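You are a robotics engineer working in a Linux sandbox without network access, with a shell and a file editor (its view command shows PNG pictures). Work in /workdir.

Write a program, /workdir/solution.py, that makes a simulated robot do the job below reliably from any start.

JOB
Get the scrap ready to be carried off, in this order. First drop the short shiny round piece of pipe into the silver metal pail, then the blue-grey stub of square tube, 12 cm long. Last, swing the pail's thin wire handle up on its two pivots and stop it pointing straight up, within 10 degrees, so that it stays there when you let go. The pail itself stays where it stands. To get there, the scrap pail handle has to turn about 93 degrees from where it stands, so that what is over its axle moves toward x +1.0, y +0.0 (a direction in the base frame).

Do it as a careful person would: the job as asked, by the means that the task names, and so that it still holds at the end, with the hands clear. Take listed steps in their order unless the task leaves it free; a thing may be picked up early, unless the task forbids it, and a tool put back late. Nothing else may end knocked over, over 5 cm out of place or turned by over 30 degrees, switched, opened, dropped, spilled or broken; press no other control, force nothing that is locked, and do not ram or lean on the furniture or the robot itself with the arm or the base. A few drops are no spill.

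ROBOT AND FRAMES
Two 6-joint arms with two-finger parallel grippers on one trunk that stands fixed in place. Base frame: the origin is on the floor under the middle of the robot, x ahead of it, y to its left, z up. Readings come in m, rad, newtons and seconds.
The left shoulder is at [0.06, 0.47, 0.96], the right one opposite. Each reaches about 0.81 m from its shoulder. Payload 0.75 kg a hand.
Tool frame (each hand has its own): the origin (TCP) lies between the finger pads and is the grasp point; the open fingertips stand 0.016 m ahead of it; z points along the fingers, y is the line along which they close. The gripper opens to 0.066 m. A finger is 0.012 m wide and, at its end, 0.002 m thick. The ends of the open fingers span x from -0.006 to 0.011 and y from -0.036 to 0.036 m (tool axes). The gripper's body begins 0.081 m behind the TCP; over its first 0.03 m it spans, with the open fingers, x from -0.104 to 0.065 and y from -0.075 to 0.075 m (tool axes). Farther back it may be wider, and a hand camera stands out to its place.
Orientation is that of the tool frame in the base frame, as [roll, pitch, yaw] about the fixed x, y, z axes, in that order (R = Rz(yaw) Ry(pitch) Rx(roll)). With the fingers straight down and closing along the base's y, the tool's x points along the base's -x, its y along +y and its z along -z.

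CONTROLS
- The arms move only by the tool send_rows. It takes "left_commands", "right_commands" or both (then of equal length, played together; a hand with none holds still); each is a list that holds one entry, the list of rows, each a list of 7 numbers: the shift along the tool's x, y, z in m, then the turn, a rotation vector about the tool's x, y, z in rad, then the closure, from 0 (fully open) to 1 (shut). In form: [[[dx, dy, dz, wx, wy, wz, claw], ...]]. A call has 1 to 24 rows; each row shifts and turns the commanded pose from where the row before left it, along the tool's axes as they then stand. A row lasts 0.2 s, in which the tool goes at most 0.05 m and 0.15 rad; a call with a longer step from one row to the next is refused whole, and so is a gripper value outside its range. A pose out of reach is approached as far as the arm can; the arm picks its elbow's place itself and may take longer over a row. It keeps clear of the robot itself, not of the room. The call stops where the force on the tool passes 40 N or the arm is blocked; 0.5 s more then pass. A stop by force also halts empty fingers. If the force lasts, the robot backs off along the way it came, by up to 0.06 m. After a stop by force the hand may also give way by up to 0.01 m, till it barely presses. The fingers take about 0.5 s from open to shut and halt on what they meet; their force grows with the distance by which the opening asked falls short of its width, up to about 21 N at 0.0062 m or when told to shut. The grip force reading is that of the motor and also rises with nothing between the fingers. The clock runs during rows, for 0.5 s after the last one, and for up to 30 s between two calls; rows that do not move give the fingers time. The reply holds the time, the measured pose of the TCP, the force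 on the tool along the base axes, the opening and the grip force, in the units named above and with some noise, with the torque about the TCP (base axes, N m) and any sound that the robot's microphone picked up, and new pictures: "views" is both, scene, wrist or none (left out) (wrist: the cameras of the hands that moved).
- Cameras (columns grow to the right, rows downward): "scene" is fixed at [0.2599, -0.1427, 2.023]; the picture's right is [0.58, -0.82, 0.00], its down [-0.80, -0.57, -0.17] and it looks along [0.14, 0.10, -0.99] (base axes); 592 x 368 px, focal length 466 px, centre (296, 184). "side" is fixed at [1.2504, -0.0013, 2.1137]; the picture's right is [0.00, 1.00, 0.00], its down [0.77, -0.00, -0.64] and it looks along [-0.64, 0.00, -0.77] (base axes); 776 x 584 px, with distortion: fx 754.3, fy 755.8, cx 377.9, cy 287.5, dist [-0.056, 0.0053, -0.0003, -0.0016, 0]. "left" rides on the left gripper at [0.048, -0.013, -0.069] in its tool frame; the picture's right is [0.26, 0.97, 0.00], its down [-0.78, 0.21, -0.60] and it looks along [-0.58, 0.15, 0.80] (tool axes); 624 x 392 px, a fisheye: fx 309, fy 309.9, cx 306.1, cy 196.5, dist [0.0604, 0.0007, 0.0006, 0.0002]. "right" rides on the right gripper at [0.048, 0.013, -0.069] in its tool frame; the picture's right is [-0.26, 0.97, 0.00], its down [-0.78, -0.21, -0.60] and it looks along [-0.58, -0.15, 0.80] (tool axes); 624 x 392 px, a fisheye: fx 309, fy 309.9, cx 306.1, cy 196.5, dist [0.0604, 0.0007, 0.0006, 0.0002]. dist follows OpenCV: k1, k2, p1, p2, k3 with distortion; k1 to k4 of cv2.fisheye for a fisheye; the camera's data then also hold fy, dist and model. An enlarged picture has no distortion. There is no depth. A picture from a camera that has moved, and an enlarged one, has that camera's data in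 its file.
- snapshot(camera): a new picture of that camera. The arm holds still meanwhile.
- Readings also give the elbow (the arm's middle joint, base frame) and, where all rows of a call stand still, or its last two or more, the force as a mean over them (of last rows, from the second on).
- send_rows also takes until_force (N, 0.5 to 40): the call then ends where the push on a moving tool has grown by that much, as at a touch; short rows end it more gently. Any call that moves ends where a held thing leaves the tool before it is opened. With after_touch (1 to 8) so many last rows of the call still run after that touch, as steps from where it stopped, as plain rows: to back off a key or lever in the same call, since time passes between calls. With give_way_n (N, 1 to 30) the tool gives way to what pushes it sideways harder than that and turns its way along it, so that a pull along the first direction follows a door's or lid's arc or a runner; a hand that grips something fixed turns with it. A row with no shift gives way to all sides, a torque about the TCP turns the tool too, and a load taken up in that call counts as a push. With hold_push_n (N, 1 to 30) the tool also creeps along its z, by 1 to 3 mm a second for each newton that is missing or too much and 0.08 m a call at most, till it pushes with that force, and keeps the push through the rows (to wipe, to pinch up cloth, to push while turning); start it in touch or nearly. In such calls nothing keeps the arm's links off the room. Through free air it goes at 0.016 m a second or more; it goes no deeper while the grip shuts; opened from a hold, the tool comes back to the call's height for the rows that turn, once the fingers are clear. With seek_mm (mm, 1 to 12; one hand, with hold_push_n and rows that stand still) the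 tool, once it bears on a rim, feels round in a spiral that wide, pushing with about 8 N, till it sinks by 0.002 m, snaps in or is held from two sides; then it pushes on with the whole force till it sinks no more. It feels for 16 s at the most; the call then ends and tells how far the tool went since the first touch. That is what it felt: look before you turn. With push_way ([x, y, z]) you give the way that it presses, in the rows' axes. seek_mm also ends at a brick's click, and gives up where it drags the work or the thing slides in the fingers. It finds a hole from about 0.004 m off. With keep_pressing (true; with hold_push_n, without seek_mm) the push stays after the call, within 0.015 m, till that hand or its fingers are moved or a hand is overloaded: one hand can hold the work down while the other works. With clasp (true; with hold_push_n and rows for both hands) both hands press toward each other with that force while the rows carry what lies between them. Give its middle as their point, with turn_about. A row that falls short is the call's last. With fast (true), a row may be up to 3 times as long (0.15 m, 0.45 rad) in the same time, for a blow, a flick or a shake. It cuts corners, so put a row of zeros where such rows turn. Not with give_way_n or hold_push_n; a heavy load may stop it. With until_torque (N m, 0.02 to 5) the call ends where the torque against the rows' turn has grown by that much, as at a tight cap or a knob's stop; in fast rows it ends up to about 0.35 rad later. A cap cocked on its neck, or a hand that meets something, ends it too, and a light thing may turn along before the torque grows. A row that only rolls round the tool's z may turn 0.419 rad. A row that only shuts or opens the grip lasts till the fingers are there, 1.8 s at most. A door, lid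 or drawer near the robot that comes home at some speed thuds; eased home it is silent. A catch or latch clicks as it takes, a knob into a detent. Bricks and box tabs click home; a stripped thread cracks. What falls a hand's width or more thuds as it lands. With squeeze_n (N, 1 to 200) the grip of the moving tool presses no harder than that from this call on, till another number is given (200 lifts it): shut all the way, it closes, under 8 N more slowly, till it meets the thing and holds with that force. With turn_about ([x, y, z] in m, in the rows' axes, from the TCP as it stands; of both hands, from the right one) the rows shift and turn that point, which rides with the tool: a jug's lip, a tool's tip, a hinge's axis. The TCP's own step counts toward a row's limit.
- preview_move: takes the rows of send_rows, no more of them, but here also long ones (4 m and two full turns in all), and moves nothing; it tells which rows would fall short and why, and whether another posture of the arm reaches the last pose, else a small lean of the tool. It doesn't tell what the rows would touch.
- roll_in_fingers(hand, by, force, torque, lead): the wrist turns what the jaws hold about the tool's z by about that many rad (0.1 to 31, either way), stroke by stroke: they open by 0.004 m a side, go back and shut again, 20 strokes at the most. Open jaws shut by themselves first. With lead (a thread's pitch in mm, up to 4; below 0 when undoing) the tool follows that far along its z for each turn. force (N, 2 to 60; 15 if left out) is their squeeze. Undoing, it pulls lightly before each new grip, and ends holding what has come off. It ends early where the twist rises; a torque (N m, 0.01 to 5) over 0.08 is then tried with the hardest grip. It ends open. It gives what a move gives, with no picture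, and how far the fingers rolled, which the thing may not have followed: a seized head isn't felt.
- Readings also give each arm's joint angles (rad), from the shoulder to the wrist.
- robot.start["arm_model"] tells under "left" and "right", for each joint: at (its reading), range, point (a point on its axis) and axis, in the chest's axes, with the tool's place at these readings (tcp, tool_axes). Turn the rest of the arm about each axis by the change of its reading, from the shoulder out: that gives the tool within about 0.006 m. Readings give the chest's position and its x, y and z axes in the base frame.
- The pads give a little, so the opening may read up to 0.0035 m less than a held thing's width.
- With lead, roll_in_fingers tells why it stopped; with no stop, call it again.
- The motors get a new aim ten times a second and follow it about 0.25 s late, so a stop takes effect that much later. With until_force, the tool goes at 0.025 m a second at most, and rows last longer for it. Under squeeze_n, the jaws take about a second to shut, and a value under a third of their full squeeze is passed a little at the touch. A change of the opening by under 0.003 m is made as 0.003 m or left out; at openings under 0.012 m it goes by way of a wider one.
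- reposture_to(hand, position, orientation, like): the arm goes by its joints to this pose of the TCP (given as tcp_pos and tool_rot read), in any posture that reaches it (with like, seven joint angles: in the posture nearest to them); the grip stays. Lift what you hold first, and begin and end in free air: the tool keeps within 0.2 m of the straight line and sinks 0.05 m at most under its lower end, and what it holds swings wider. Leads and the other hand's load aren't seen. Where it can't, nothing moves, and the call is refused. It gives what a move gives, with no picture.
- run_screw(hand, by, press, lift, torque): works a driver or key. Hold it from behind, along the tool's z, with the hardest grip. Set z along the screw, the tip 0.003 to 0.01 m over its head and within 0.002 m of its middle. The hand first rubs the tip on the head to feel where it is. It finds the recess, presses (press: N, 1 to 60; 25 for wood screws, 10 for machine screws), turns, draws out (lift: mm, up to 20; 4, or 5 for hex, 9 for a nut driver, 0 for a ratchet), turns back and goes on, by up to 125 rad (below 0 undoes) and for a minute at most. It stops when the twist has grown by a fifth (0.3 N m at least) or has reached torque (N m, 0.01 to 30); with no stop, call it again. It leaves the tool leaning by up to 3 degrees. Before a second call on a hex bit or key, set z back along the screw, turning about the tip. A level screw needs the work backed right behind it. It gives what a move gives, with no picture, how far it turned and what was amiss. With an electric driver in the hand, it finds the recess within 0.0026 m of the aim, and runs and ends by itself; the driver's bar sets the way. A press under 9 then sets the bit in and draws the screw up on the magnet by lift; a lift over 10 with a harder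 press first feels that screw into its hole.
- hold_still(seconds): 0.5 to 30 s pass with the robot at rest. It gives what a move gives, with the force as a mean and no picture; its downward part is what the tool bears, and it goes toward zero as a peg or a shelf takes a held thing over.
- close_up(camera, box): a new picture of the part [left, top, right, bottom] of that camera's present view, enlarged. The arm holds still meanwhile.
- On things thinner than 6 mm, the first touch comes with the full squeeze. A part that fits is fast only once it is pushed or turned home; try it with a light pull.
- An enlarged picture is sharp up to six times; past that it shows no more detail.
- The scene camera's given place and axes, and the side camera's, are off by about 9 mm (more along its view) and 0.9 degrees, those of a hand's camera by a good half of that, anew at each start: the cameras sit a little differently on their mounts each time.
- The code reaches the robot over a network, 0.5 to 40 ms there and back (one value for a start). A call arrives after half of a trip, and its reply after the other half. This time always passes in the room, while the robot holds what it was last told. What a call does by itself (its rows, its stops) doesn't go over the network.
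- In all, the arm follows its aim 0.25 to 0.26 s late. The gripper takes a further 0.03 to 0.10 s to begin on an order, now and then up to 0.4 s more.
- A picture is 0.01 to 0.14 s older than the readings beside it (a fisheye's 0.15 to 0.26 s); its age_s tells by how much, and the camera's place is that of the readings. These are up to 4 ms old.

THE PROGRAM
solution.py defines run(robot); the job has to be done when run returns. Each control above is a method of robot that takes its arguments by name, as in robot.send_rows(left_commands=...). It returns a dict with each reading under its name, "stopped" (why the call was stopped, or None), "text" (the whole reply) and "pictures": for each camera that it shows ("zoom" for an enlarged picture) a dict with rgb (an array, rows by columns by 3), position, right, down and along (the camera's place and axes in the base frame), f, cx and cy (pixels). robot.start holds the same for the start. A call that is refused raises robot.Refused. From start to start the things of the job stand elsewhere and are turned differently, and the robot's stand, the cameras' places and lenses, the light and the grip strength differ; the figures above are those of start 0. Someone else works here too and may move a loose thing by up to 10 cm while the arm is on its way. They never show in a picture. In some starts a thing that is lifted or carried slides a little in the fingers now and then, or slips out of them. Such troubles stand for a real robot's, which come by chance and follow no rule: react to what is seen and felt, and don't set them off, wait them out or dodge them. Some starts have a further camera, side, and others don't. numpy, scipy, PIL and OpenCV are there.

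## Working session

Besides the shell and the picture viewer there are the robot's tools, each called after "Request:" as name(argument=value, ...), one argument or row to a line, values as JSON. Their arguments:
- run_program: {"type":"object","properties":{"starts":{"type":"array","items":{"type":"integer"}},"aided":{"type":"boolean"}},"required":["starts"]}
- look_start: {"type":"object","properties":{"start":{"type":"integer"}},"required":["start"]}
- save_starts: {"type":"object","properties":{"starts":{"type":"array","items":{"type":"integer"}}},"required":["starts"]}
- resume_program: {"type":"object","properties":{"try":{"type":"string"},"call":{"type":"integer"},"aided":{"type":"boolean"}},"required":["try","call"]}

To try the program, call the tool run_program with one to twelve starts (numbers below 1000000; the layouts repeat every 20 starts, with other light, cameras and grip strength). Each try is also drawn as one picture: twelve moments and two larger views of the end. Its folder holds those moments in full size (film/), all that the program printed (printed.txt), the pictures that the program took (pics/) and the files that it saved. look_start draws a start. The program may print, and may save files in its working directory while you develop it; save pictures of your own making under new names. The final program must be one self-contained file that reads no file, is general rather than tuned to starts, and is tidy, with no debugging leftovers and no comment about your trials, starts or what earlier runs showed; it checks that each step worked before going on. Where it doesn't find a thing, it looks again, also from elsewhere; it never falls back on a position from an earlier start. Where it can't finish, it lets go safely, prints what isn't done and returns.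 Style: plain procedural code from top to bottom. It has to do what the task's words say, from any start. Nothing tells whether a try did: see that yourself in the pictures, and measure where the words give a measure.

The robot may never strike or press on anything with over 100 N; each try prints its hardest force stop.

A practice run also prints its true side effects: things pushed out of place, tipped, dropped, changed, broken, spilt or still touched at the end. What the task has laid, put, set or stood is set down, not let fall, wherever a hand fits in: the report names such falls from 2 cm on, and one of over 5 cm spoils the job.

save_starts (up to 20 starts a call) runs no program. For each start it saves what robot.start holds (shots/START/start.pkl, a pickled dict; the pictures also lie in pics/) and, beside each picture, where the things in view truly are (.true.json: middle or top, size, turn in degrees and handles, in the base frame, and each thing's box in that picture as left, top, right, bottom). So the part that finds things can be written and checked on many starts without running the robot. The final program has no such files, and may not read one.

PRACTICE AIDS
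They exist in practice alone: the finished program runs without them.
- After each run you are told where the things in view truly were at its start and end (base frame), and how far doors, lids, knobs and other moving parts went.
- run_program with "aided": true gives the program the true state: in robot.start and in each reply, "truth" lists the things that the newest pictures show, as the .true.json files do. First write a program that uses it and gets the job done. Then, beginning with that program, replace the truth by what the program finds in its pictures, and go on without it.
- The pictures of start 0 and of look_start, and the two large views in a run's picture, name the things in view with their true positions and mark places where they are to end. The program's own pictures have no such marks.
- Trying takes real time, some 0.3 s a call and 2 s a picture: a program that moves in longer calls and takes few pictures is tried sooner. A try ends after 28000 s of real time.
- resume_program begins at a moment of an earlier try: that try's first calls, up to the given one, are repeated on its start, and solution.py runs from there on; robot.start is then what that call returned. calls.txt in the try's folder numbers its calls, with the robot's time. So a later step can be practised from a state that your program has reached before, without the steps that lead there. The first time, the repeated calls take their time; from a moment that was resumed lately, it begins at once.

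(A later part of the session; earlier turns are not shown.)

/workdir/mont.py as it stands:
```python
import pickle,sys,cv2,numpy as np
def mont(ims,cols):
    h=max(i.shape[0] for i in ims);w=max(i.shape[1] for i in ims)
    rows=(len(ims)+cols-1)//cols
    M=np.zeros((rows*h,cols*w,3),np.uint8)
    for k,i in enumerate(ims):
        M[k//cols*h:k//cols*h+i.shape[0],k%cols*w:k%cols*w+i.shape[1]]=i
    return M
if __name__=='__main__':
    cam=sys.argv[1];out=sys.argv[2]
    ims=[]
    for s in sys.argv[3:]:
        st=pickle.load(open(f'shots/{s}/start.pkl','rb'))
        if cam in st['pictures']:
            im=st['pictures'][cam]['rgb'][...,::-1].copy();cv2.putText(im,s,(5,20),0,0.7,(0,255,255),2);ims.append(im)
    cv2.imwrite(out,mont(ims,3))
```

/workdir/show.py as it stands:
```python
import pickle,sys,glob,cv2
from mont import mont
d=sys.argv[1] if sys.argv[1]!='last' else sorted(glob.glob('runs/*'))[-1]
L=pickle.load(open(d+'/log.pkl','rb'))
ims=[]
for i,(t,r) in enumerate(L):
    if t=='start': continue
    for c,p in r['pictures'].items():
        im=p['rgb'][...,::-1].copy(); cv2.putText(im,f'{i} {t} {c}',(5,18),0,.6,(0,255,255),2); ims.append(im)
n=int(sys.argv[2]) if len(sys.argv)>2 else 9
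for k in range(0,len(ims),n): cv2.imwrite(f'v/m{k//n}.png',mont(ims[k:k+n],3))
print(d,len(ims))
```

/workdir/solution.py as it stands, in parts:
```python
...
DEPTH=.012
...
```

View /workdir/v/m0.png

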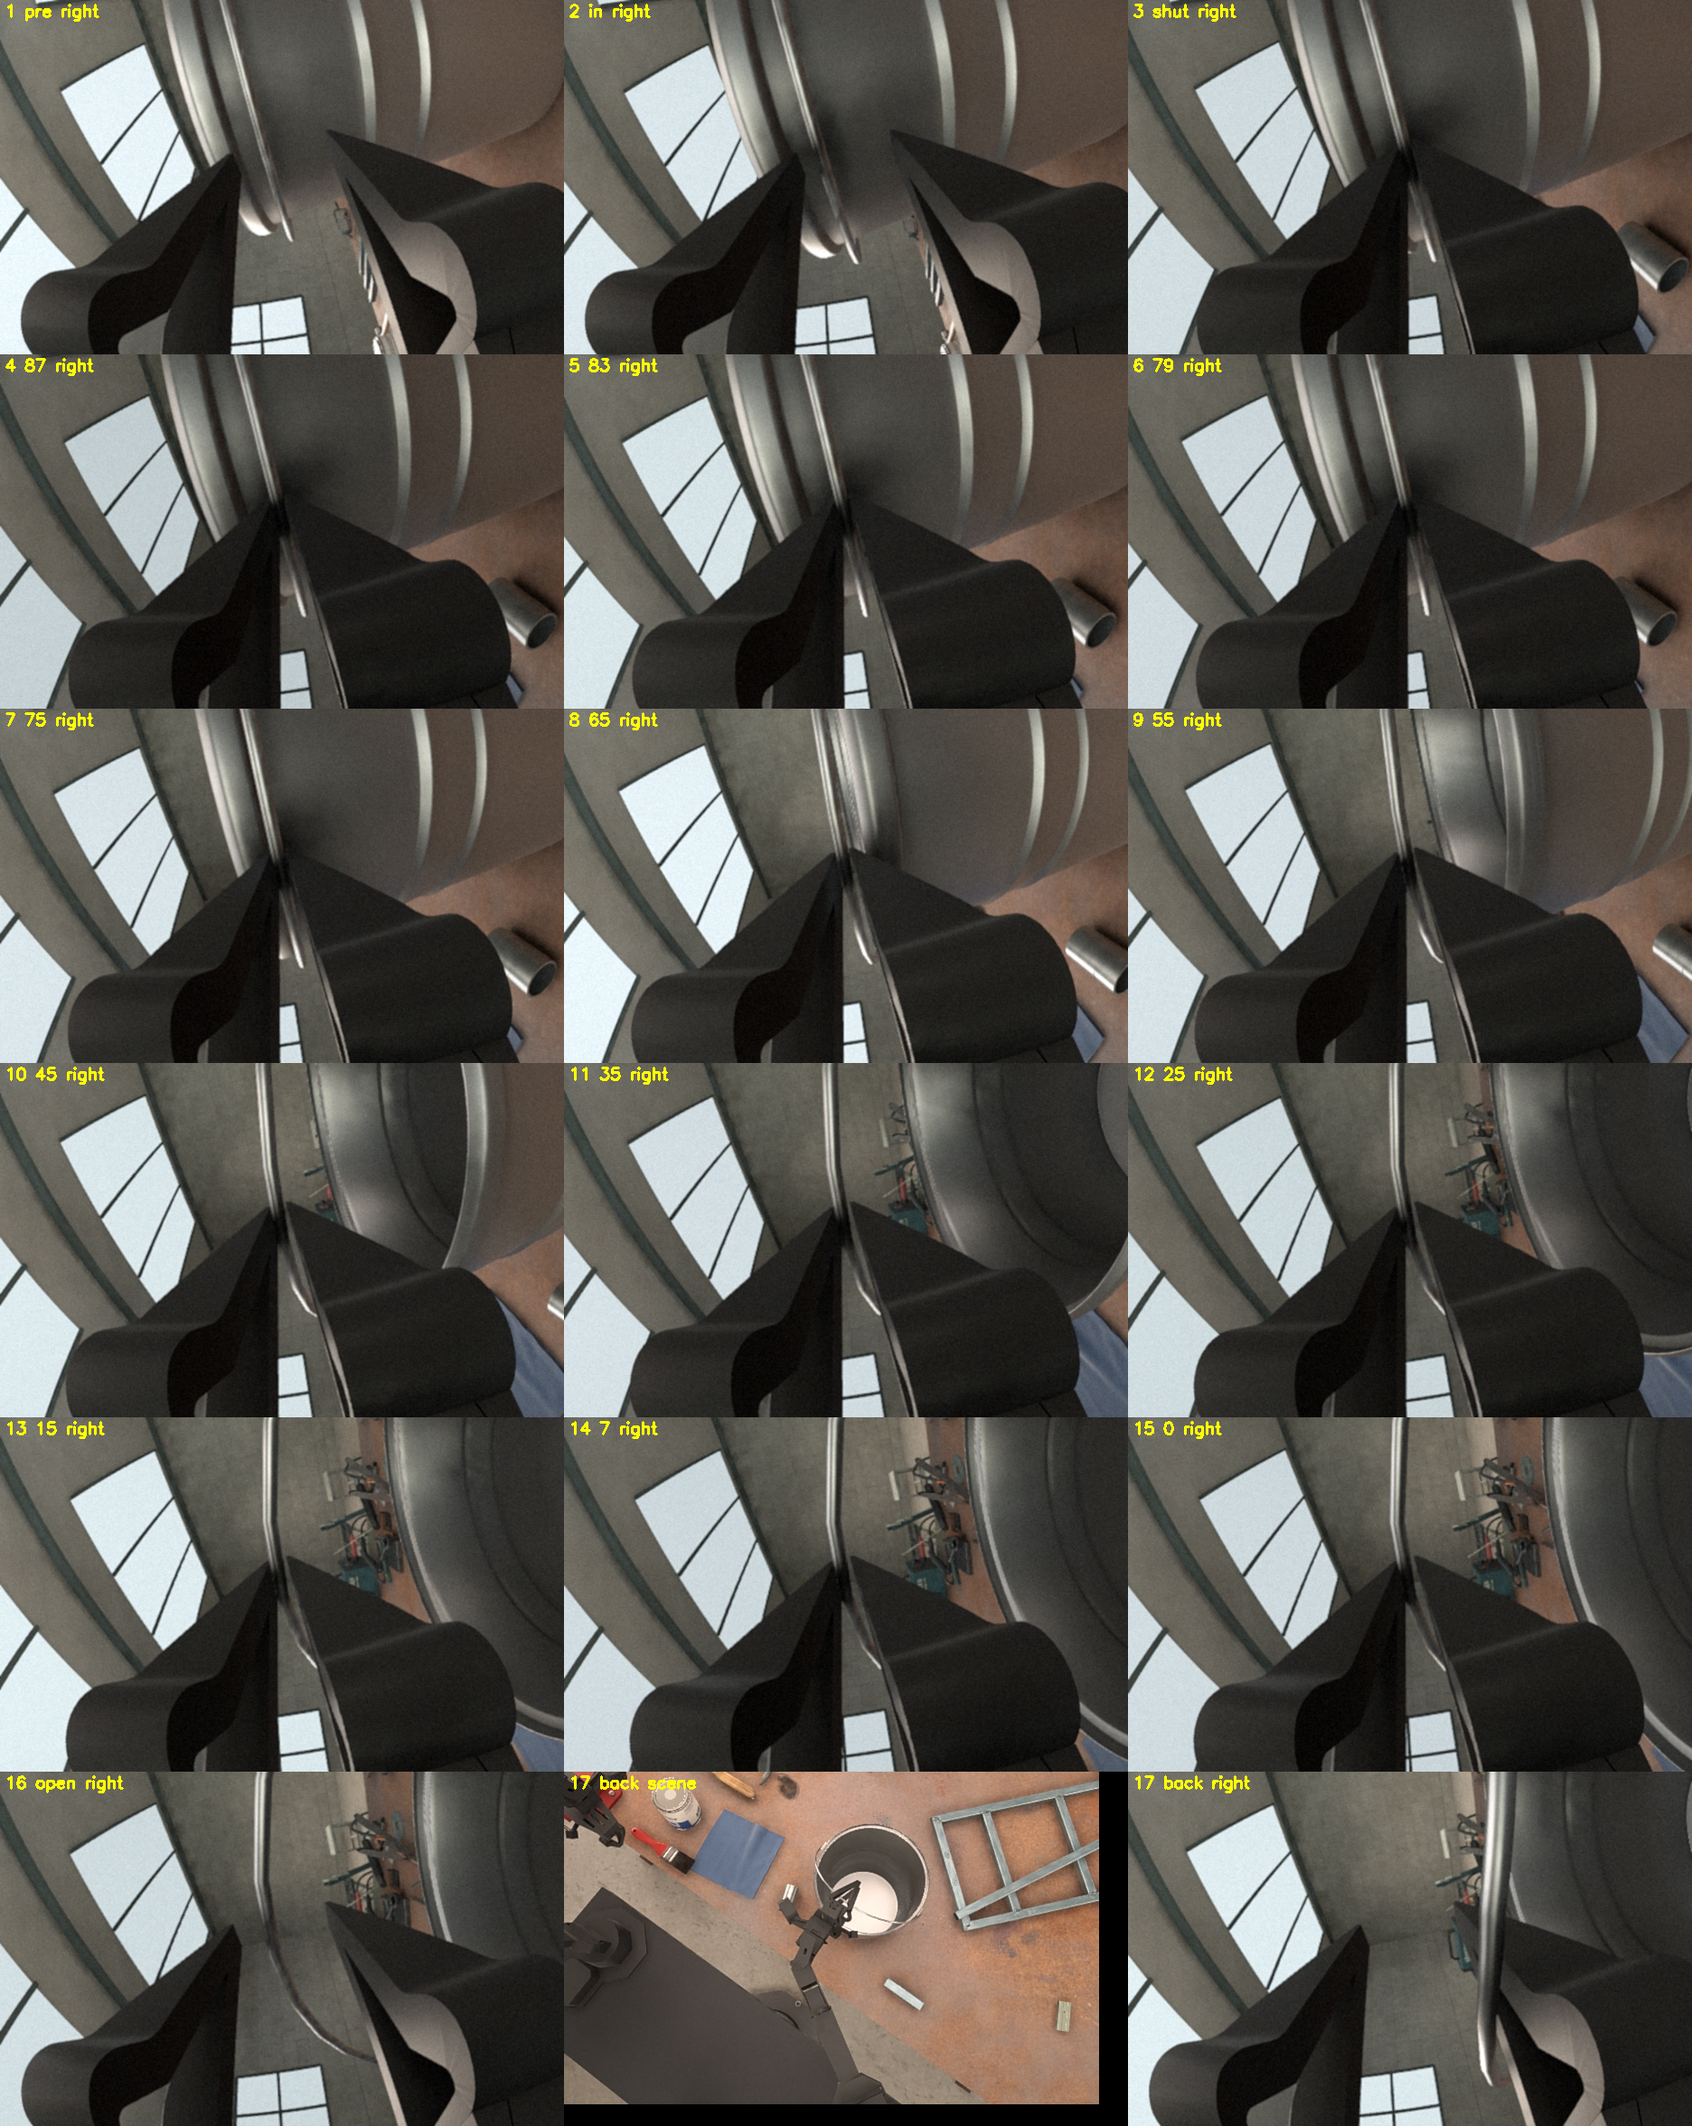

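```bash
cd /workdir; mkdir -p src; cat > src/a_head.py <<'E'
import cv2
import numpy as np
from scipy.spatial.transform import Rotation

UP = np.array([0.0, 0.0, 1.0])


class Trouble(Exception):
    """A step that could not be done."""


def unit(v):
    v = np.asarray(v, float)
    return v / np.maximum(np.linalg.norm(v, axis=-1, keepdims=True), 1e-12)


def turn(vector):
    """Rotation matrices for rotation vectors."""
    vector = np.asarray(vector, float)
    return Rotation.from_rotvec(vector.reshape(-1, 3)).as_matrix().reshape(vector.shape + (3,))


def about(axis, angle):
    """Rotation matrices about the x (0), y (1) or z (2) axis."""
    return turn(np.asarray(angle, float)[..., None] * np.eye(3)[axis])


def tool_axes(fingers, closing):
    """The tool's orientation from the way its fingers point and the line along which they close."""
    z = unit(fingers)
    y = unit(closing - z * np.sum(z * closing, -1, keepdims=True))
    return np.stack([np.cross(y, z), y, z], -1)

E
cat > src/b_arm.py <<'E'
# ---------------------------------------------------------------- the arms

SHOULDER = {"left": np.array([0.06, 0.47, 0.96]), "right": np.array([0.06, -0.47, 0.96])}
UPPER_ARM, UPPER_ARM_BEND, FOREARM, HAND = 0.3059, 0.1961, 0.300, 0.200
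JOINT_LOW = np.array([-2.9, -1.7, 0.40, -2.9, 0.15, -2.9])
JOINT_HIGH = np.array([2.9, 1.19, 2.95, 2.9, 2.12, 2.9])
TIP = 0.016
OPENING = 0.066


def joints_for(hand, point, axes):
    """Joint angles for tool poses, elbow up; NaN where a pose is out of reach."""
    wrist = point - HAND * axes[..., 2] - SHOULDER[hand]
    far = np.linalg.norm(wrist, axis=-1)
    lean = np.arccos(wrist[..., 2] / far)
    with np.errstate(invalid="ignore"):
        upper = lean - np.arccos((UPPER_ARM**2 + far**2 - FOREARM**2) / (2 * UPPER_ARM * far))
        fore = lean + np.arccos((FOREARM**2 + far**2 - UPPER_ARM**2) / (2 * FOREARM * far))
    waist = np.arctan2(wrist[..., 1], wrist[..., 0])
    rest = np.swapaxes(about(2, waist) @ about(1, np.nan_to_num(fore)), -1, -2) @ axes
    shoulder = upper - UPPER_ARM_BEND
    return np.stack([waist, shoulder, fore - shoulder,
                     np.arctan2(rest[..., 1, 2], rest[..., 0, 2]),
                     np.arccos(np.clip(rest[..., 2, 2], -1, 1)),
                     np.arctan2(rest[..., 2, 1], -rest[..., 2, 0])], -1)


def within_range(joints):
    return np.all((joints > JOINT_LOW) & (joints < JOINT_HIGH), -1)


def arm_at(hand, joints):
    """The tool's place and axes, the wrist and the elbow at these joint angles."""
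    waist = about(2, joints[..., 0])
    elbow = SHOULDER[hand] + UPPER_ARM * (waist @ about(1, joints[..., 1] + UPPER_ARM_BEND))[..., 2]
    fore = waist @ about(1, joints[..., 1] + joints[..., 2])
    wrist = elbow + FOREARM * fore[..., 2]
    axes = fore @ about(2, joints[..., 3]) @ about(1, joints[..., 4]) @ about(2, joints[..., 5])
    return wrist + HAND * axes[..., 2], axes, wrist, elbow


def tool_now(job, hand):
    reading = job["reading"]
    return (np.array(reading[hand + "_tcp_pos"]),
            Rotation.from_euler("xyz", reading[hand + "_tool_rot"]).as_matrix())


def joints_now(job, hand):
    return joints_for(hand, *tool_now(job, hand))


def friction_lead(hand, joints, way):
    """How far each joint's aim has to lie off its goal, for joints that move the given way."""
    reach = np.linalg.norm((arm_at(hand, joints)[2] - SHOULDER[hand])[:2])
    rising = np.array([0.003, -0.003, 0.012, 0.003, 0.003, 0.003])
    falling = np.array([-0.002, -0.09 * reach, -0.003, -0.003, -0.003, -0.003])
    return np.where(way > 0, rising, falling)


def follow(job, hand, path, step=0.03, rest=0, trim=0.0, **options):
    """Move through joint angles, leading the joints' friction. Returns why it stopped, or None."""
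    arm = job[hand]
    point, axes = arm["aim"]
    reached = joints_now(job, hand)
    rows = []
    for joints in path:
        moves = np.abs(joints - reached) > 0.003
        arm["way"] = np.where(moves, np.sign(joints - reached), arm["way"])
        reached = np.where(moves, joints, reached)
        goal, goal_axes = arm_at(hand, joints + friction_lead(hand, joints, arm["way"]) + trim)[:2]
        twist = Rotation.from_matrix(axes.T @ goal_axes).as_rotvec()
        parts = int(max(np.linalg.norm(goal - point) / step, np.linalg.norm(twist) / 0.14)) + 1
        for part in range(parts):
            shift = (axes @ turn(twist * part / parts)).T @ (goal - point) / parts
            rows.append([*shift.tolist(), *(twist / parts).tolist(), arm["claw"]])
        point, axes = goal, goal_axes
    rows += [[0.0] * 6 + [arm["claw"]]] * rest
    for first in range(0, len(rows), 24):
        reply = job["robot"].send_rows(**{hand + "_commands": [rows[first:first + 24]]}, **options)
        job["reading"] = reply
        if reply["stopped"]:
            arm["aim"] = tool_now(job, hand)
            return reply["stopped"]
    arm["aim"] = point, axes
    return None


def settle(job, hand, joints, within=0.002):
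    """Take out what is left of the way to these joint angles."""
    trim = np.zeros(6)
    for _ in range(3):
        if np.linalg.norm(arm_at(hand, joints)[0] - tool_now(job, hand)[0]) < within:
            return
        short = joints - joints_now(job, hand)
        trim = np.where(short * job[hand]["way"] > 0, trim + np.clip(short, -0.02, 0.02), 0.0)
        follow(job, hand, [joints], trim=trim)


def straight(job, hand, point, axes, piece=0.02):
    """The joint angles along a straight way from where the tool is."""
    start, start_axes = tool_now(job, hand)
    twist = Rotation.from_matrix(start_axes.T @ axes).as_rotvec()
    count = int(max(np.linalg.norm(point - start) / piece, np.linalg.norm(twist) / 0.1)) + 1
    share = np.arange(1, count + 1)[:, None] / count
    return joints_for(hand, start + share * (point - start), start_axes @ turn(share * twist))


def set_jaws(job, hand, width, rest=3, **options):
    job[hand]["claw"] = float(1 - width / OPENING)
    return follow(job, hand, [], rest=rest, **options)


def new_job(robot):
    job = {"robot": robot, "reading": robot.start}
    for hand in SHOULDER:
        job[hand] = {"aim": tool_now(job, hand), "way": np.ones(6), "claw": 0.0}
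    return job

E
cat > src/dev.py <<'E'
import pickle
np.set_printoptions(precision=4,suppress=True,linewidth=200)
LOG=[]
def keep(tag,r,**k): LOG.append((tag,dict(r,**k)))
def save(): pickle.dump(LOG,open('log.pkl','wb'))
def tr(r): return {t['name']:t for t in r.get('truth',[])}
def rep(job,h,q,tag=''):
    r=job['reading']; T=tr(r); p=T.get('scrap pail',{}); k=T.get('scrap pail handle',{})
    P=arm_at(h,q)[0]
    print(tag,'t',r['time'],'goal',P,'err',((tool_now(job,h)[0]-P)*1000).round(1),'dq',((joints_now(job,h)-q)*1000).round(0),'way',job[h]['way'].astype(int),'w',r[h+'_grip_width'],'|',p.get('centre'),p.get('yaw'),p.get('tilt'),k.get('now'),k.get('handles'),r['stopped'] or '')
def jmove(job,h,q,**k):
    q0=joints_now(job,h); n=int(abs(q-q0).max()/.08)+1
    return follow(job,h,q0+(q-q0)*np.arange(1,n+1)[:,None]/n,**k)
E
cat > e5.py <<'E'
def run(robot):
    job=new_job(robot); keep('start',robot.start)
    T=tr(robot.start); c=np.array(T['scrap pail handle']['pivot'])
    h='right' if c[1]<=0 else 'left'; s=1 if h=='right' else -1
    def U(pitch): return tool_axes(np.array([np.cos(pitch),0,-np.sin(pitch)]),np.array([0,0,-s*1.]))
    def at(a,d,pitch,dz):
        R=U(pitch); return joints_for(h,c+[-.146*np.sin(a),0,.146*np.cos(a)+dz]+(d-.016)*R[:,2],R)
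    P0=np.radians(20)
    q=at(np.radians(93),-.08,P0,.04); jmove(job,h,q); rep(job,h,q)
    set_jaws(job,h,.024)
    q=at(np.radians(93),-.02,P0,.008); jmove(job,h,q,views='wrist',rest=1); rep(job,h,q,'pre'); keep('pre',job['reading'])
    q=at(np.radians(93),DEPTH,P0,.008); follow(job,h,straight(job,h,*arm_at(h,q)[:2],piece=.006),views='wrist',rest=1); rep(job,h,q,'in'); keep('in',job['reading'])
    for a in (88,84,81,78,75,70,60,50,40):
        pitch=P0*np.interp(a,[40,93],[0,1])
        q=at(np.radians(a),np.interp(a,[60,75],[.018,DEPTH]),pitch,.008+.010)
        follow(job,h,straight(job,h,*arm_at(h,q)[:2],piece=.006),views='wrist',rest=1); rep(job,h,q,str(a)); keep(str(a),job['reading'])
    job[h]['claw']=1.
    q=at(np.radians(40),.018,0,.008)
    follow(job,h,[q],rest=3,squeeze_n=5,views='wrist'); rep(job,h,q,'shut'); keep('shut',job['reading'])
    for a in (25,10,0):
        q=at(np.radians(a),.018,0,.005)
        follow(job,h,straight(job,h,*arm_at(h,q)[:2],piece=.008),views='wrist',rest=1); rep(job,h,q,str(a)); keep(str(a),job['reading'])
    set_jaws(job,h,.066,views='wrist'); rep(job,h,q,'open'); keep('open',job['reading'])
    for d in (0,-.02,-.06):
        q=at(0,d,0,.005)
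        follow(job,h,straight(job,h,*arm_at(h,q)[:2],piece=.008),views='both' if d<-.05 else 'wrist',rest=1); rep(job,h,q,str(d)); keep(str(d),job['reading'])
    r=robot.hold_still(seconds=10)
    save()
E
(cat src/a_head.py src/b_arm.py src/dev.py; echo DEPTH=.016; cat e5.py) > solution.py
python3 - <<'E'
exec(open('solution.py').read())
s=pickle.load(open('shots/0/start.pkl','rb'))
class R: start=s
job=new_job(R)
for h in SHOULDER: print(joints_now(job,h),s[h+'_joint angles'],arm_at(h,joints_now(job,h)),s[h+'_elbow'])
E
```

```text
[ 0.0025 -0.335   1.5845 -0.0016  1.9011  0.0036] [-0.002, -0.335, 0.0, 1.585, 0.002, 1.901, -0.003] (array([0.3005, 0.4703, 1.1577]), array([[-1.    ,  0.0016, -0.009 ],
       [ 0.0016,  1.    , -0.0016],
       [ 0.009 , -0.0016, -1.    ]]), array([0.3023, 0.4706, 1.3577]), array([0.0177, 0.4699, 1.263 ])) [0.017, 0.47, 1.2629]
[-0.0008 -0.3364  1.5843 -0.0016  1.9007  0.0043] [-0.002, -0.337, 0.0, 1.585, -0.002, 1.901, 0.003] (array([ 0.3003, -0.4705,  1.1581]), array([[-1.    ,  0.0056, -0.007 ],
       [ 0.0056,  1.    , -0.0016],
       [ 0.007 , -0.0016, -1.    ]]), array([ 0.3017, -0.4702,  1.3581]), array([ 0.0172, -0.47  ,  1.2629])) [0.0171, -0.47, 1.263]
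```

Request:
run_program(
  starts=[0,2],
  aided=true,
)

```text
start 0: the program ran to its end; ended at 47 s after 23 calls; force stops 0; side effects: none; picture: runs/008_start0/film.png
truly, at the start (base frame, m): pipe offcut middle [0.464, 0.14, 0.821], turned -161.0 degrees; scrap pail middle [0.57, -0.05, 0.93], turned -90.0 degrees; marked tube stub middle [0.43, -0.29, 0.812], turned -90.0 degrees; scrap pail handle middle [0.477, -0.05, 1.035], turned to 93.0 degrees (shut 93.0, open -93.0); lid middle [0.5, 0.57, 0.919], turned -90.0 degrees; paint brush middle [0.37, 0.55, 0.808], turned -88.0 degrees; primer tin middle [0.5, 0.57, 0.858], turned -90.0 degrees; rag middle [0.492, 0.356, 0.804], its own corners [[0.367, 0.447, 0.802], [0.403, 0.231, 0.804], [0.618, 0.269, 0.803], [0.584, 0.479, 0.803]], 100% lying open
truly, at the end (base frame, m): pipe offcut middle [0.464, 0.14, 0.821], turned -161.0 degrees; scrap pail middle [0.572, -0.05, 0.93], turned -90.0 degrees; marked tube stub middle [0.43, -0.29, 0.812], turned -90.0 degrees; scrap pail handle middle [0.48, -0.05, 1.035], turned to 93.0 degrees (shut 93.0, open -93.0); lid middle [0.5, 0.57, 0.919], turned -90.0 degrees; paint brush middle [0.37, 0.55, 0.808], turned -88.0 degrees; primer tin middle [0.5, 0.57, 0.858], turned -90.0 degrees; rag middle [0.492, 0.356, 0.804], its own corners [[0.367, 0.447, 0.802], [0.403, 0.231, 0.804], [0.618, 0.269, 0.803], [0.584, 0.479, 0.803]], 100% lying open
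truly, parts that move: scrap pail handle turns from 93 (shut) to -93 (open) degrees: 93 at the start, 93 to 93 on the way, 93 at the end
1. -9.] way [ 1 -1 -1 -1  1 -1] w 0.0235 | [0.572, -0.05, 0.93] -90.0 0 93.0 [[0.427, -0.05, 1.032]] 
75 t 17.2 goal [ 0.429  -0.05    1.0958] err [-0.5 -1.  -1.4] dq [ 0. -2.  8. -3. -0. -2.] way [-1 -1 -1 -1  1  1] w 0.0235 | [0.572, -0.05, 0.93] -90.0 0 93.0 [[0.427, -0.05, 1.032]] 
70 t 18.6 goal [ 0.4335 -0.05    1.1078] err [-1.  -1.8 -0.2] dq [ 1. -4.  8. -4.  5. -3.] way [-1 -1 -1 -1  1 -1] w 0.0235 | [0.572, -0.05, 0.93] -90.0 0 93.0 [[0.427, -0.05, 1.032]] 
60 t 20.3 goal [ 0.4455 -0.05    1.1307] err [-0.5 -0.1 -2.1] dq [ 0. -2. 10. -4. -4. -9.] way [-1  1 -1 -1 -1 -1] w 0.0235 | [0.572, -0.05, 0.93] -90.0 0 93.0 [[0.427, -0.05, 1.032]] 
50 t 22.0 goal [ 0.4602 -0.05    1.1517] err [-1.4 -0.5 -0.3] dq [ 2. -4. 10. -8.  2. -5.] way [-1  1 -1 -1 -1 -1] w 0.0235 | [0.572, -0.05, 0.93] -90.0 0 93.0 [[0.427, -0.05, 1.032]] 
40 t 23.7 goal [ 0.4782 -0.05    1.1698] err [-1.1  0.8 -1.1] dq [ 3.  3. -2.  3.  5. -8.] way [-1  1 -1 -1 -1  1] w 0.0235 | [0.572, -0.05, 0.93] -90.0 0 93.0 [[0.427, -0.05, 1.032]] 
shut t 25.0 goal [ 0.4782 -0.05    1.1598] err [-0.7  0.7 -1.7] dq [ 2.  2.  2. -2.  2. -6.] way [-1  1  1 -1 -1  1] w 0.0 | [0.572, -0.05, 0.93] -90.0 0 93.0 [[0.427, -0.05, 1.032]] 
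25 t 26.8 goal [ 0.5103 -0.05    1.1773] err [-1.3  1.  -2.2] dq [ 3.  2.  5. -3.  4. -7.] way [-1  1 -1  1 -1 -1] w 0.0 | [0.572, -0.05, 0.93] -90.0 0 93.0 [[0.427, -0.05, 1.032]] 
10 t 28.7 goal [ 0.5466 -0.05    1.1888] err [-1.2  1.3 -0.6] dq [ 3.  2.  2. -7.  4. -5.] way [-1  1 -1  1 -1 -1] w 0.0 | [0.572, -0.05, 0.93] -90.0 0 93.0 [[0.427, -0.05, 1.032]] 
0 t 30.2 goal [ 0.572 -0.05   1.191] err [-0.9  1.1 -1.7] dq [ 3.  1.  2. -2.  3. -5.] way [-1  1 -1  1 -1 -1] w 0.0 | [0.572, -0.05, 0.93] -90.0 0 93.0 [[0.427, -0.05, 1.032]] 
open t 31.7 goal [ 0.572 -0.05   1.191] err [-0.5  1.2 -1. ] dq [  3.   5.  -6.   0.   5. -11.] way [-1  1 -1  1 -1 -1] w 0.0655 | [0.572, -0.05, 0.93] -90.0 0 93.0 [[0.427, -0.05, 1.032]] 
0 t 33.0 goal [ 0.554 -0.05   1.191] err [-0.5  1.4 -1.1] dq [  2.   4.  -4.   1.   3. -10.] way [ 1 -1  1 -1  1  1] w 0.0655 | [0.572, -0.05, 0.93] -90.0 0 93.0 [[0.427, -0.05, 1.032]] 
-0.02 t 34.4 goal [ 0.534 -0.05   1.191] err [-1.1  0.5 -0.6] dq [ 2. -1.  3. -1.  3. -6.] way [ 1 -1  1 -1  1  1] w 0.0655 | [0.572, -0.05, 0.93] -90.0 0 93.0 [[0.427, -0.05, 1.032]] 
-0.06 t 36.1 goal [ 0.494 -0.05   1.191] err [-0.9  0.7 -1. ] dq [ 2.  1.  3. -6.  3. -3.] way [ 1 -1  1 -1  1  1] w 0.0655 | [0.572, -0.05, 0.93] -90.0 0 93.0 [[0.427, -0.05, 1.032]]

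start 2: the program ran to its end; ended at 46 s after 22 calls; force stops 0; side effects: scrap pail/bail is still touched; picture: runs/008_start2/film.png
truly, at the start (base frame, m): pipe offcut middle [0.353, 0.315, 0.821], turned 135.0 degrees; scrap pail middle [0.52, 0.1, 0.93], turned -90.0 degrees; marked tube stub middle [0.38, -0.14, 0.812], turned -90.0 degrees; scrap pail handle middle [0.427, 0.1, 1.035], turned to 93.0 degrees (shut 93.0, open -93.0); lid middle [0.45, 0.72, 0.919], turned -90.0 degrees; rag middle [0.442, 0.506, 0.804], its own corners [[0.317, 0.597, 0.802], [0.353, 0.381, 0.804], [0.568, 0.419, 0.803], [0.534, 0.629, 0.803]], 100% lying open; paint brush middle [0.32, 0.7, 0.808], turned -88.0 degrees; primer tin middle [0.45, 0.72, 0.858], turned -90.0 degrees
truly, at the end (base frame, m): pipe offcut middle [0.353, 0.315, 0.821], turned 135.0 degrees; scrap pail middle [0.541, 0.101, 0.93], turned -91.0 degrees; marked tube stub middle [0.38, -0.14, 0.812], turned -90.0 degrees; scrap pail handle middle [0.491, 0.103, 1.119], turned to 32.1 degrees (shut 93.0, open -93.0)
truly, parts that move: scrap pail handle turns from 93 (shut) to -93 (open) degrees: 93 at the start, -1.3 to 93 on the way, 32.1 at the end
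.1] dq [-1.  7.  2.  3.  3.  1.] way [-1 -1 -1  1  1  1] w 0.0245 | [0.541, 0.101, 0.93] -91.0 0 77.4 [[0.398, 0.105, 1.072]] 
75 t 16.1 goal [0.379  0.1    1.0958] err [-0.9 -0.1 -3.4] dq [-2.  4.  4. -2.  2.  7.] way [ 1 -1 -1  1  1  1] w 0.0245 | [0.541, 0.101, 0.93] -91.0 0 74.5 [[0.4, 0.105, 1.079]] 
70 t 17.5 goal [0.3835 0.1    1.1078] err [ 0.2 -0.2 -0.9] dq [-0.  4.  1.  7.  4.  8.] way [ 1 -1 -1  1  1  1] w 0.0245 | [0.541, 0.101, 0.93] -91.0 0 68.0 [[0.405, 0.105, 1.095]] 
60 t 19.2 goal [0.3955 0.1    1.1307] err [ 1.2  0.5 -0. ] dq [ 2.  2. -1.  3.  2. 10.] way [ 1 -1 -1  1 -1  1] w 0.0245 | [0.541, 0.101, 0.93] -91.0 0 56.8 [[0.418, 0.104, 1.12]] 
50 t 20.9 goal [0.4102 0.1    1.1517] err [ 0.2  2.1 -0.3] dq [ 3. -5. 13. 11. -2. -4.] way [ 1  1 -1  1 -1 -1] w 0.0245 | [0.541, 0.101, 0.93] -91.0 0 46.1 [[0.435, 0.104, 1.141]] 
40 t 22.7 goal [0.4282 0.1    1.1698] err [ 0.1 -0.6 -0.2] dq [ 0.  1.  0.  3. -1.  2.] way [ 1  1 -1  1 -1 -1] w 0.0241 | [0.541, 0.101, 0.93] -91.0 0 35.5 [[0.456, 0.103, 1.159]] 
shut t 24.0 goal [0.4282 0.1    1.1598] err [-0.8  2.1 -1.7] dq [ 0. -4. 16. 10.  3. -4.] way [ 1  1  1  1  1 -1] w 0.0004 | [0.541, 0.101, 0.93] -91.0 0 35.8 [[0.455, 0.103, 1.158]] 
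25 t 25.8 goal [0.4603 0.1    1.1773] err [-0.2  0.6 -0.3] dq [-0.  1.  4.  9.  6.  3.] way [ 1  1 -1 -1 -1  1] w 0.0004 | [0.541, 0.101, 0.93] -91.0 0 21.0 [[0.488, 0.103, 1.176]] 
10 t 27.5 goal [0.4966 0.1    1.1888] err [-1.3  0.5  0.2] dq [-3. -2.  6.  8.  7.  2.] way [ 1  1 -1 -1 -1  1] w 0.0004 | [0.541, 0.101, 0.93] -91.0 0 7.0 [[0.523, 0.102, 1.185]] 
0 t 29.0 goal [0.522 0.1   1.191] err [-1.5  0.5  0.4] dq [-2. -4.  7.  6.  4.  3.] way [ 1  1 -1 -1 -1  1] w 0.0 | [0.541, 0.101, 0.93] -91.0 0 -1.3 [[0.544, 0.101, 1.186]] 
open t 30.6 goal [0.522 0.1   1.191] err [-7.2  1.5 30.8] dq [ -8. -30. -13.  53.   1. -12.] way [ 1  1 -1 -1 -1  1] w 0.0634 | [0.541, 0.101, 0.93] -91.0 0 0.1 [[0.54, 0.101, 1.186]] 
0 t 32.3 goal [0.504 0.1   1.191] err [-9.8  2.4 29.9] dq [-13. -38. -10.  28.   6.   2.] way [-1 -1  1 -1  1 -1] w 0.0644 | [0.541, 0.101, 0.93] -91.0 0 8.4 [[0.519, 0.102, 1.184]] 
-0.02 t 33.9 goal [0.484 0.1   1.191] err [-6.2  2.3 26.4] dq [ -8. -28. -18.  25.   4.   7.] way [-1 -1  1 -1  1 -1] w 0.0644 | [0.541, 0.101, 0.93] -91.0 0 15.0 [[0.503, 0.102, 1.181]] 
-0.06 t 35.8 goal [0.444 0.1   1.191] err [-4.1  2.7 10.4] dq [ -5. -20.   8.  19.   3.  -5.] way [-1 -1  1 -1  1 -1] w 0.0655 | [0.541, 0.101, 0.93] -91.0 0 31.6 [[0.464, 0.103, 1.164]]
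```

```bash
cd /workdir; cat runs/008_start0/printed.txt | head -12; echo; cat runs/008_start2/printed.txt; python3 show.py runs/008_start0 9; cp v/m0.png v/a.png; python3 show.py runs/008_start2 21
```

```text
 t 6.1 goal [ 0.334  -0.05    1.1052] err [-0.4 -1.5 -1.5] dq [ 1.  0.  7. -5.  6.  0.] way [ 1  1 -1 -1 -1  1] w 0.066 | [0.57, -0.05, 0.93] -90.0 0 93.0 [[0.424, -0.05, 1.032]] 
pre t 8.9 goal [ 0.3904 -0.05    1.0527] err [-0.5 -1.5 -0.8] dq [ 1. -2.  9. -6.  2. -2.] way [-1  1  1 -1 -1  1] w 0.0235 | [0.57, -0.05, 0.93] -90.0 0 93.0 [[0.424, -0.05, 1.032]] 
in t 11.0 goal [ 0.4242 -0.05    1.0404] err [-0.3 -1.6 -0.7] dq [ 1.  0.  7. -9.  7.  4.] way [-1  1 -1 -1 -1  1] w 0.0235 | [0.57, -0.05, 0.93] -90.0 0 93.0 [[0.424, -0.05, 1.032]] 
88 t 12.5 goal [ 0.4241 -0.05    1.0631] err [-1.9 -0.7 -1.8] dq [ 4. -1.  8. -2.  4. -4.] way [ 1 -1 -1 -1  1 -1] w 0.0235 | [0.572, -0.05, 0.93] -90.0 0 93.0 [[0.427, -0.05, 1.032]] 
84 t 13.8 goal [ 0.4248 -0.05    1.0733] err [-1.  -0.6 -2. ] dq [  2.   0.  10. -10.   3.  -3.] way [ 1 -1 -1 -1  1 -1] w 0.0235 | [0.572, -0.05, 0.93] -90.0 0 93.0 [[0.427, -0.05, 1.032]] 
81 t 15.0 goal [ 0.4258 -0.05    1.0808] err [-0.8  0.1 -2.4] dq [ 2.  2.  7. -7.  1. -3.] way [ 1 -1 -1 -1  1 -1] w 0.0235 | [0.572, -0.05, 0.93] -90.0 0 93.0 [[0.427, -0.05, 1.032]] 
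78 t 16.1 goal [ 0.4272 -0.05    1.0884] err [-1.6  0.2 -2.6] dq [ 3.  1.  7. -2.  1. -9.] way [ 1 -1 -1 -1  1 -1] w 0.0235 | [0.572, -0.05, 0.93] -90.0 0 93.0 [[0.427, -0.05, 1.032]] 
75 t 17.2 goal [ 0.429  -0.05    1.0958] err [-0.5 -1.  -1.4] dq [ 0. -2.  8. -3. -0. -2.] way [-1 -1 -1 -1  1  1] w 0.0235 | [0.572, -0.05, 0.93] -90.0 0 93.0 [[0.427, -0.05, 1.032]] 
70 t 18.6 goal [ 0.4335 -0.05    1.1078] err [-1.  -1.8 -0.2] dq [ 1. -4.  8. -4.  5. -3.] way [-1 -1 -1 -1  1 -1] w 0.0235 | [0.572, -0.05, 0.93] -90.0 0 93.0 [[0.427, -0.05, 1.032]] 
60 t 20.3 goal [ 0.4455 -0.05    1.1307] err [-0.5 -0.1 -2.1] dq [ 0. -2. 10. -4. -4. -9.] way [-1  1 -1 -1 -1 -1] w 0.0235 | [0.572, -0.05, 0.93] -90.0 0 93.0 [[0.427, -0.05, 1.032]] 
50 t 22.0 goal [ 0.4602 -0.05    1.1517] err [-1.4 -0.5 -0.3] dq [ 2. -4. 10. -8.  2. -5.] way [-1  1 -1 -1 -1 -1] w 0.0235 | [0.572, -0.05, 0.93] -90.0 0 93.0 [[0.427, -0.05, 1.032]] 
40 t 23.7 goal [ 0.4782 -0.05    1.1698] err [-1.1  0.8 -1.1] dq [ 3.  3. -2.  3.  5. -8.] way [-1  1 -1 -1 -1  1] w 0.0235 | [0.572, -0.05, 0.93] -90.0 0 93.0 [[0.427, -0.05, 1.032]] 

 t 5.2 goal [0.284  0.1    1.1052] err [ 0.4  2.2 -0.8] dq [ 0. -1.  9.  7.  5. -3.] way [-1  1  1  1 -1 -1] w 0.0659 | [0.52, 0.1, 0.93] -90.0 0 93.0 [[0.374, 0.1, 1.032]] 
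pre t 7.8 goal [0.3404 0.1    1.0527] err [2.6 4.2 0.2] dq [ 8. -7. 10.  4. -2.  5.] way [ 1  1  1  1 -1 -1] w 0.0241 | [0.52, 0.1, 0.93] -90.0 0 93.0 [[0.374, 0.1, 1.032]] 
in t 9.8 goal [0.3742 0.1    1.0404] err [-2.4  0.5  0. ] dq [-6. -4.  8.  3.  3. -1.] way [ 1  1 -1  1 -1 -1] w 0.0241 | [0.54, 0.101, 0.93] -91.0 0 93.0 [[0.394, 0.104, 1.032]] 
88 t 11.4 goal [0.3741 0.1    1.0631] err [ 0.2 -0.5 -3.2] dq [-1. 10. -3.  0.  7.  9.] way [ 1 -1 -1  1  1  1] w 0.0245 | [0.541, 0.101, 0.93] -91.0 0 87.7 [[0.395, 0.105, 1.046]] 
84 t 12.7 goal [0.3748 0.1    1.0733] err [ 1.2  0.7 -2.4] dq [ 3.  4.  4.  5. -1.  5.] way [ 1 -1 -1  1  1 -1] w 0.0245 | [0.541, 0.101, 0.93] -91.0 0 83.3 [[0.396, 0.105, 1.057]] 
81 t 13.8 goal [0.3758 0.1    1.0808] err [ 0.   1.  -4.1] dq [ 0.  5.  9.  5.  2. -1.] way [-1 -1 -1  1  1 -1] w 0.0245 | [0.541, 0.101, 0.93] -91.0 0 80.8 [[0.396, 0.105, 1.063]] 
78 t 15.0 goal [0.3772 0.1    1.0884] err [-0.1 -0.4 -3.1] dq [-1.  7.  2.  3.  3.  1.] way [-1 -1 -1  1  1  1] w 0.0245 | [0.541, 0.101, 0.93] -91.0 0 77.4 [[0.398, 0.105, 1.072]] 
75 t 16.1 goal [0.379  0.1    1.0958] err [-0.9 -0.1 -3.4] dq [-2.  4.  4. -2.  2.  7.] way [ 1 -1 -1  1  1  1] w 0.0245 | [0.541, 0.101, 0.93] -91.0 0 74.5 [[0.4, 0.105, 1.079]] 
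70 t 17.5 goal [0.3835 0.1    1.1078] err [ 0.2 -0.2 -0.9] dq [-0.  4.  1.  7.  4.  8.] way [ 1 -1 -1  1  1  1] w 0.0245 | [0.541, 0.101, 0.93] -91.0 0 68.0 [[0.405, 0.105, 1.095]] 
60 t 19.2 goal [0.3955 0.1    1.1307] err [ 1.2  0.5 -0. ] dq [ 2.  2. -1.  3.  2. 10.] way [ 1 -1 -1  1 -1  1] w 0.0245 | [0.541, 0.101, 0.93] -91.0 0 56.8 [[0.418, 0.104, 1.12]] 
50 t 20.9 goal [0.4102 0.1    1.1517] err [ 0.2  2.1 -0.3] dq [ 3. -5. 13. 11. -2. -4.] way [ 1  1 -1  1 -1 -1] w 0.0245 | [0.541, 0.101, 0.93] -91.0 0 46.1 [[0.435, 0.104, 1.141]] 
40 t 22.7 goal [0.4282 0.1    1.1698] err [ 0.1 -0.6 -0.2] dq [ 0.  1.  0.  3. -1.  2.] way [ 1  1 -1  1 -1 -1] w 0.0241 | [0.541, 0.101, 0.93] -91.0 0 35.5 [[0.456, 0.103, 1.159]] 
shut t 24.0 goal [0.4282 0.1    1.1598] err [-0.8  2.1 -1.7] dq [ 0. -4. 16. 10.  3. -4.] way [ 1  1  1  1  1 -1] w 0.0004 | [0.541, 0.101, 0.93] -91.0 0 35.8 [[0.455, 0.103, 1.158]] 
25 t 25.8 goal [0.4603 0.1    1.1773] err [-0.2  0.6 -0.3] dq [-0.  1.  4.  9.  6.  3.] way [ 1  1 -1 -1 -1  1] w 0.0004 | [0.541, 0.101, 0.93] -91.0 0 21.0 [[0.488, 0.103, 1.176]] 
10 t 27.5 goal [0.4966 0.1    1.1888] err [-1.3  0.5  0.2] dq [-3. -2.  6.  8.  7.  2.] way [ 1  1 -1 -1 -1  1] w 0.0004 | [0.541, 0.101, 0.93] -91.0 0 7.0 [[0.523, 0.102, 1.185]] 
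0 t 29.0 goal [0.522 0.1   1.191] err [-1.5  0.5  0.4] dq [-2. -4.  7.  6.  4.  3.] way [ 1  1 -1 -1 -1  1] w 0.0 | [0.541, 0.101, 0.93] -91.0 0 -1.3 [[0.544, 0.101, 1.186]] 
open t 30.6 goal [0.522 0.1   1.191] err [-7.2  1.5 30.8] dq [ -8. -30. -13.  53.   1. -12.] way [ 1  1 -1 -1 -1  1] w 0.0634 | [0.541, 0.101, 0.93] -91.0 0 0.1 [[0.54, 0.101, 1.186]] 
0 t 32.3 goal [0.504 0.1   1.191] err [-9.8  2.4 29.9] dq [-13. -38. -10.  28.   6.   2.] way [-1 -1  1 -1  1 -1] w 0.0644 | [0.541, 0.101, 0.93] -91.0 0 8.4 [[0.519, 0.102, 1.184]] 
-0.02 t 33.9 goal [0.484 0.1   1.191] err [-6.2  2.3 26.4] dq [ -8. -28. -18.  25.   4.   7.] way [-1 -1  1 -1  1 -1] w 0.0644 | [0.541, 0.101, 0.93] -91.0 0 15.0 [[0.503, 0.102, 1.181]] 
-0.06 t 35.8 goal [0.444 0.1   1.191] err [-4.1  2.7 10.4] dq [ -5. -20.   8.  19.   3.  -5.] way [-1 -1  1 -1  1 -1] w 0.0655 | [0.541, 0.101, 0.93] -91.0 0 31.6 [[0.464, 0.103, 1.164]] 
runs/008_start0 20
runs/008_start2 20
```

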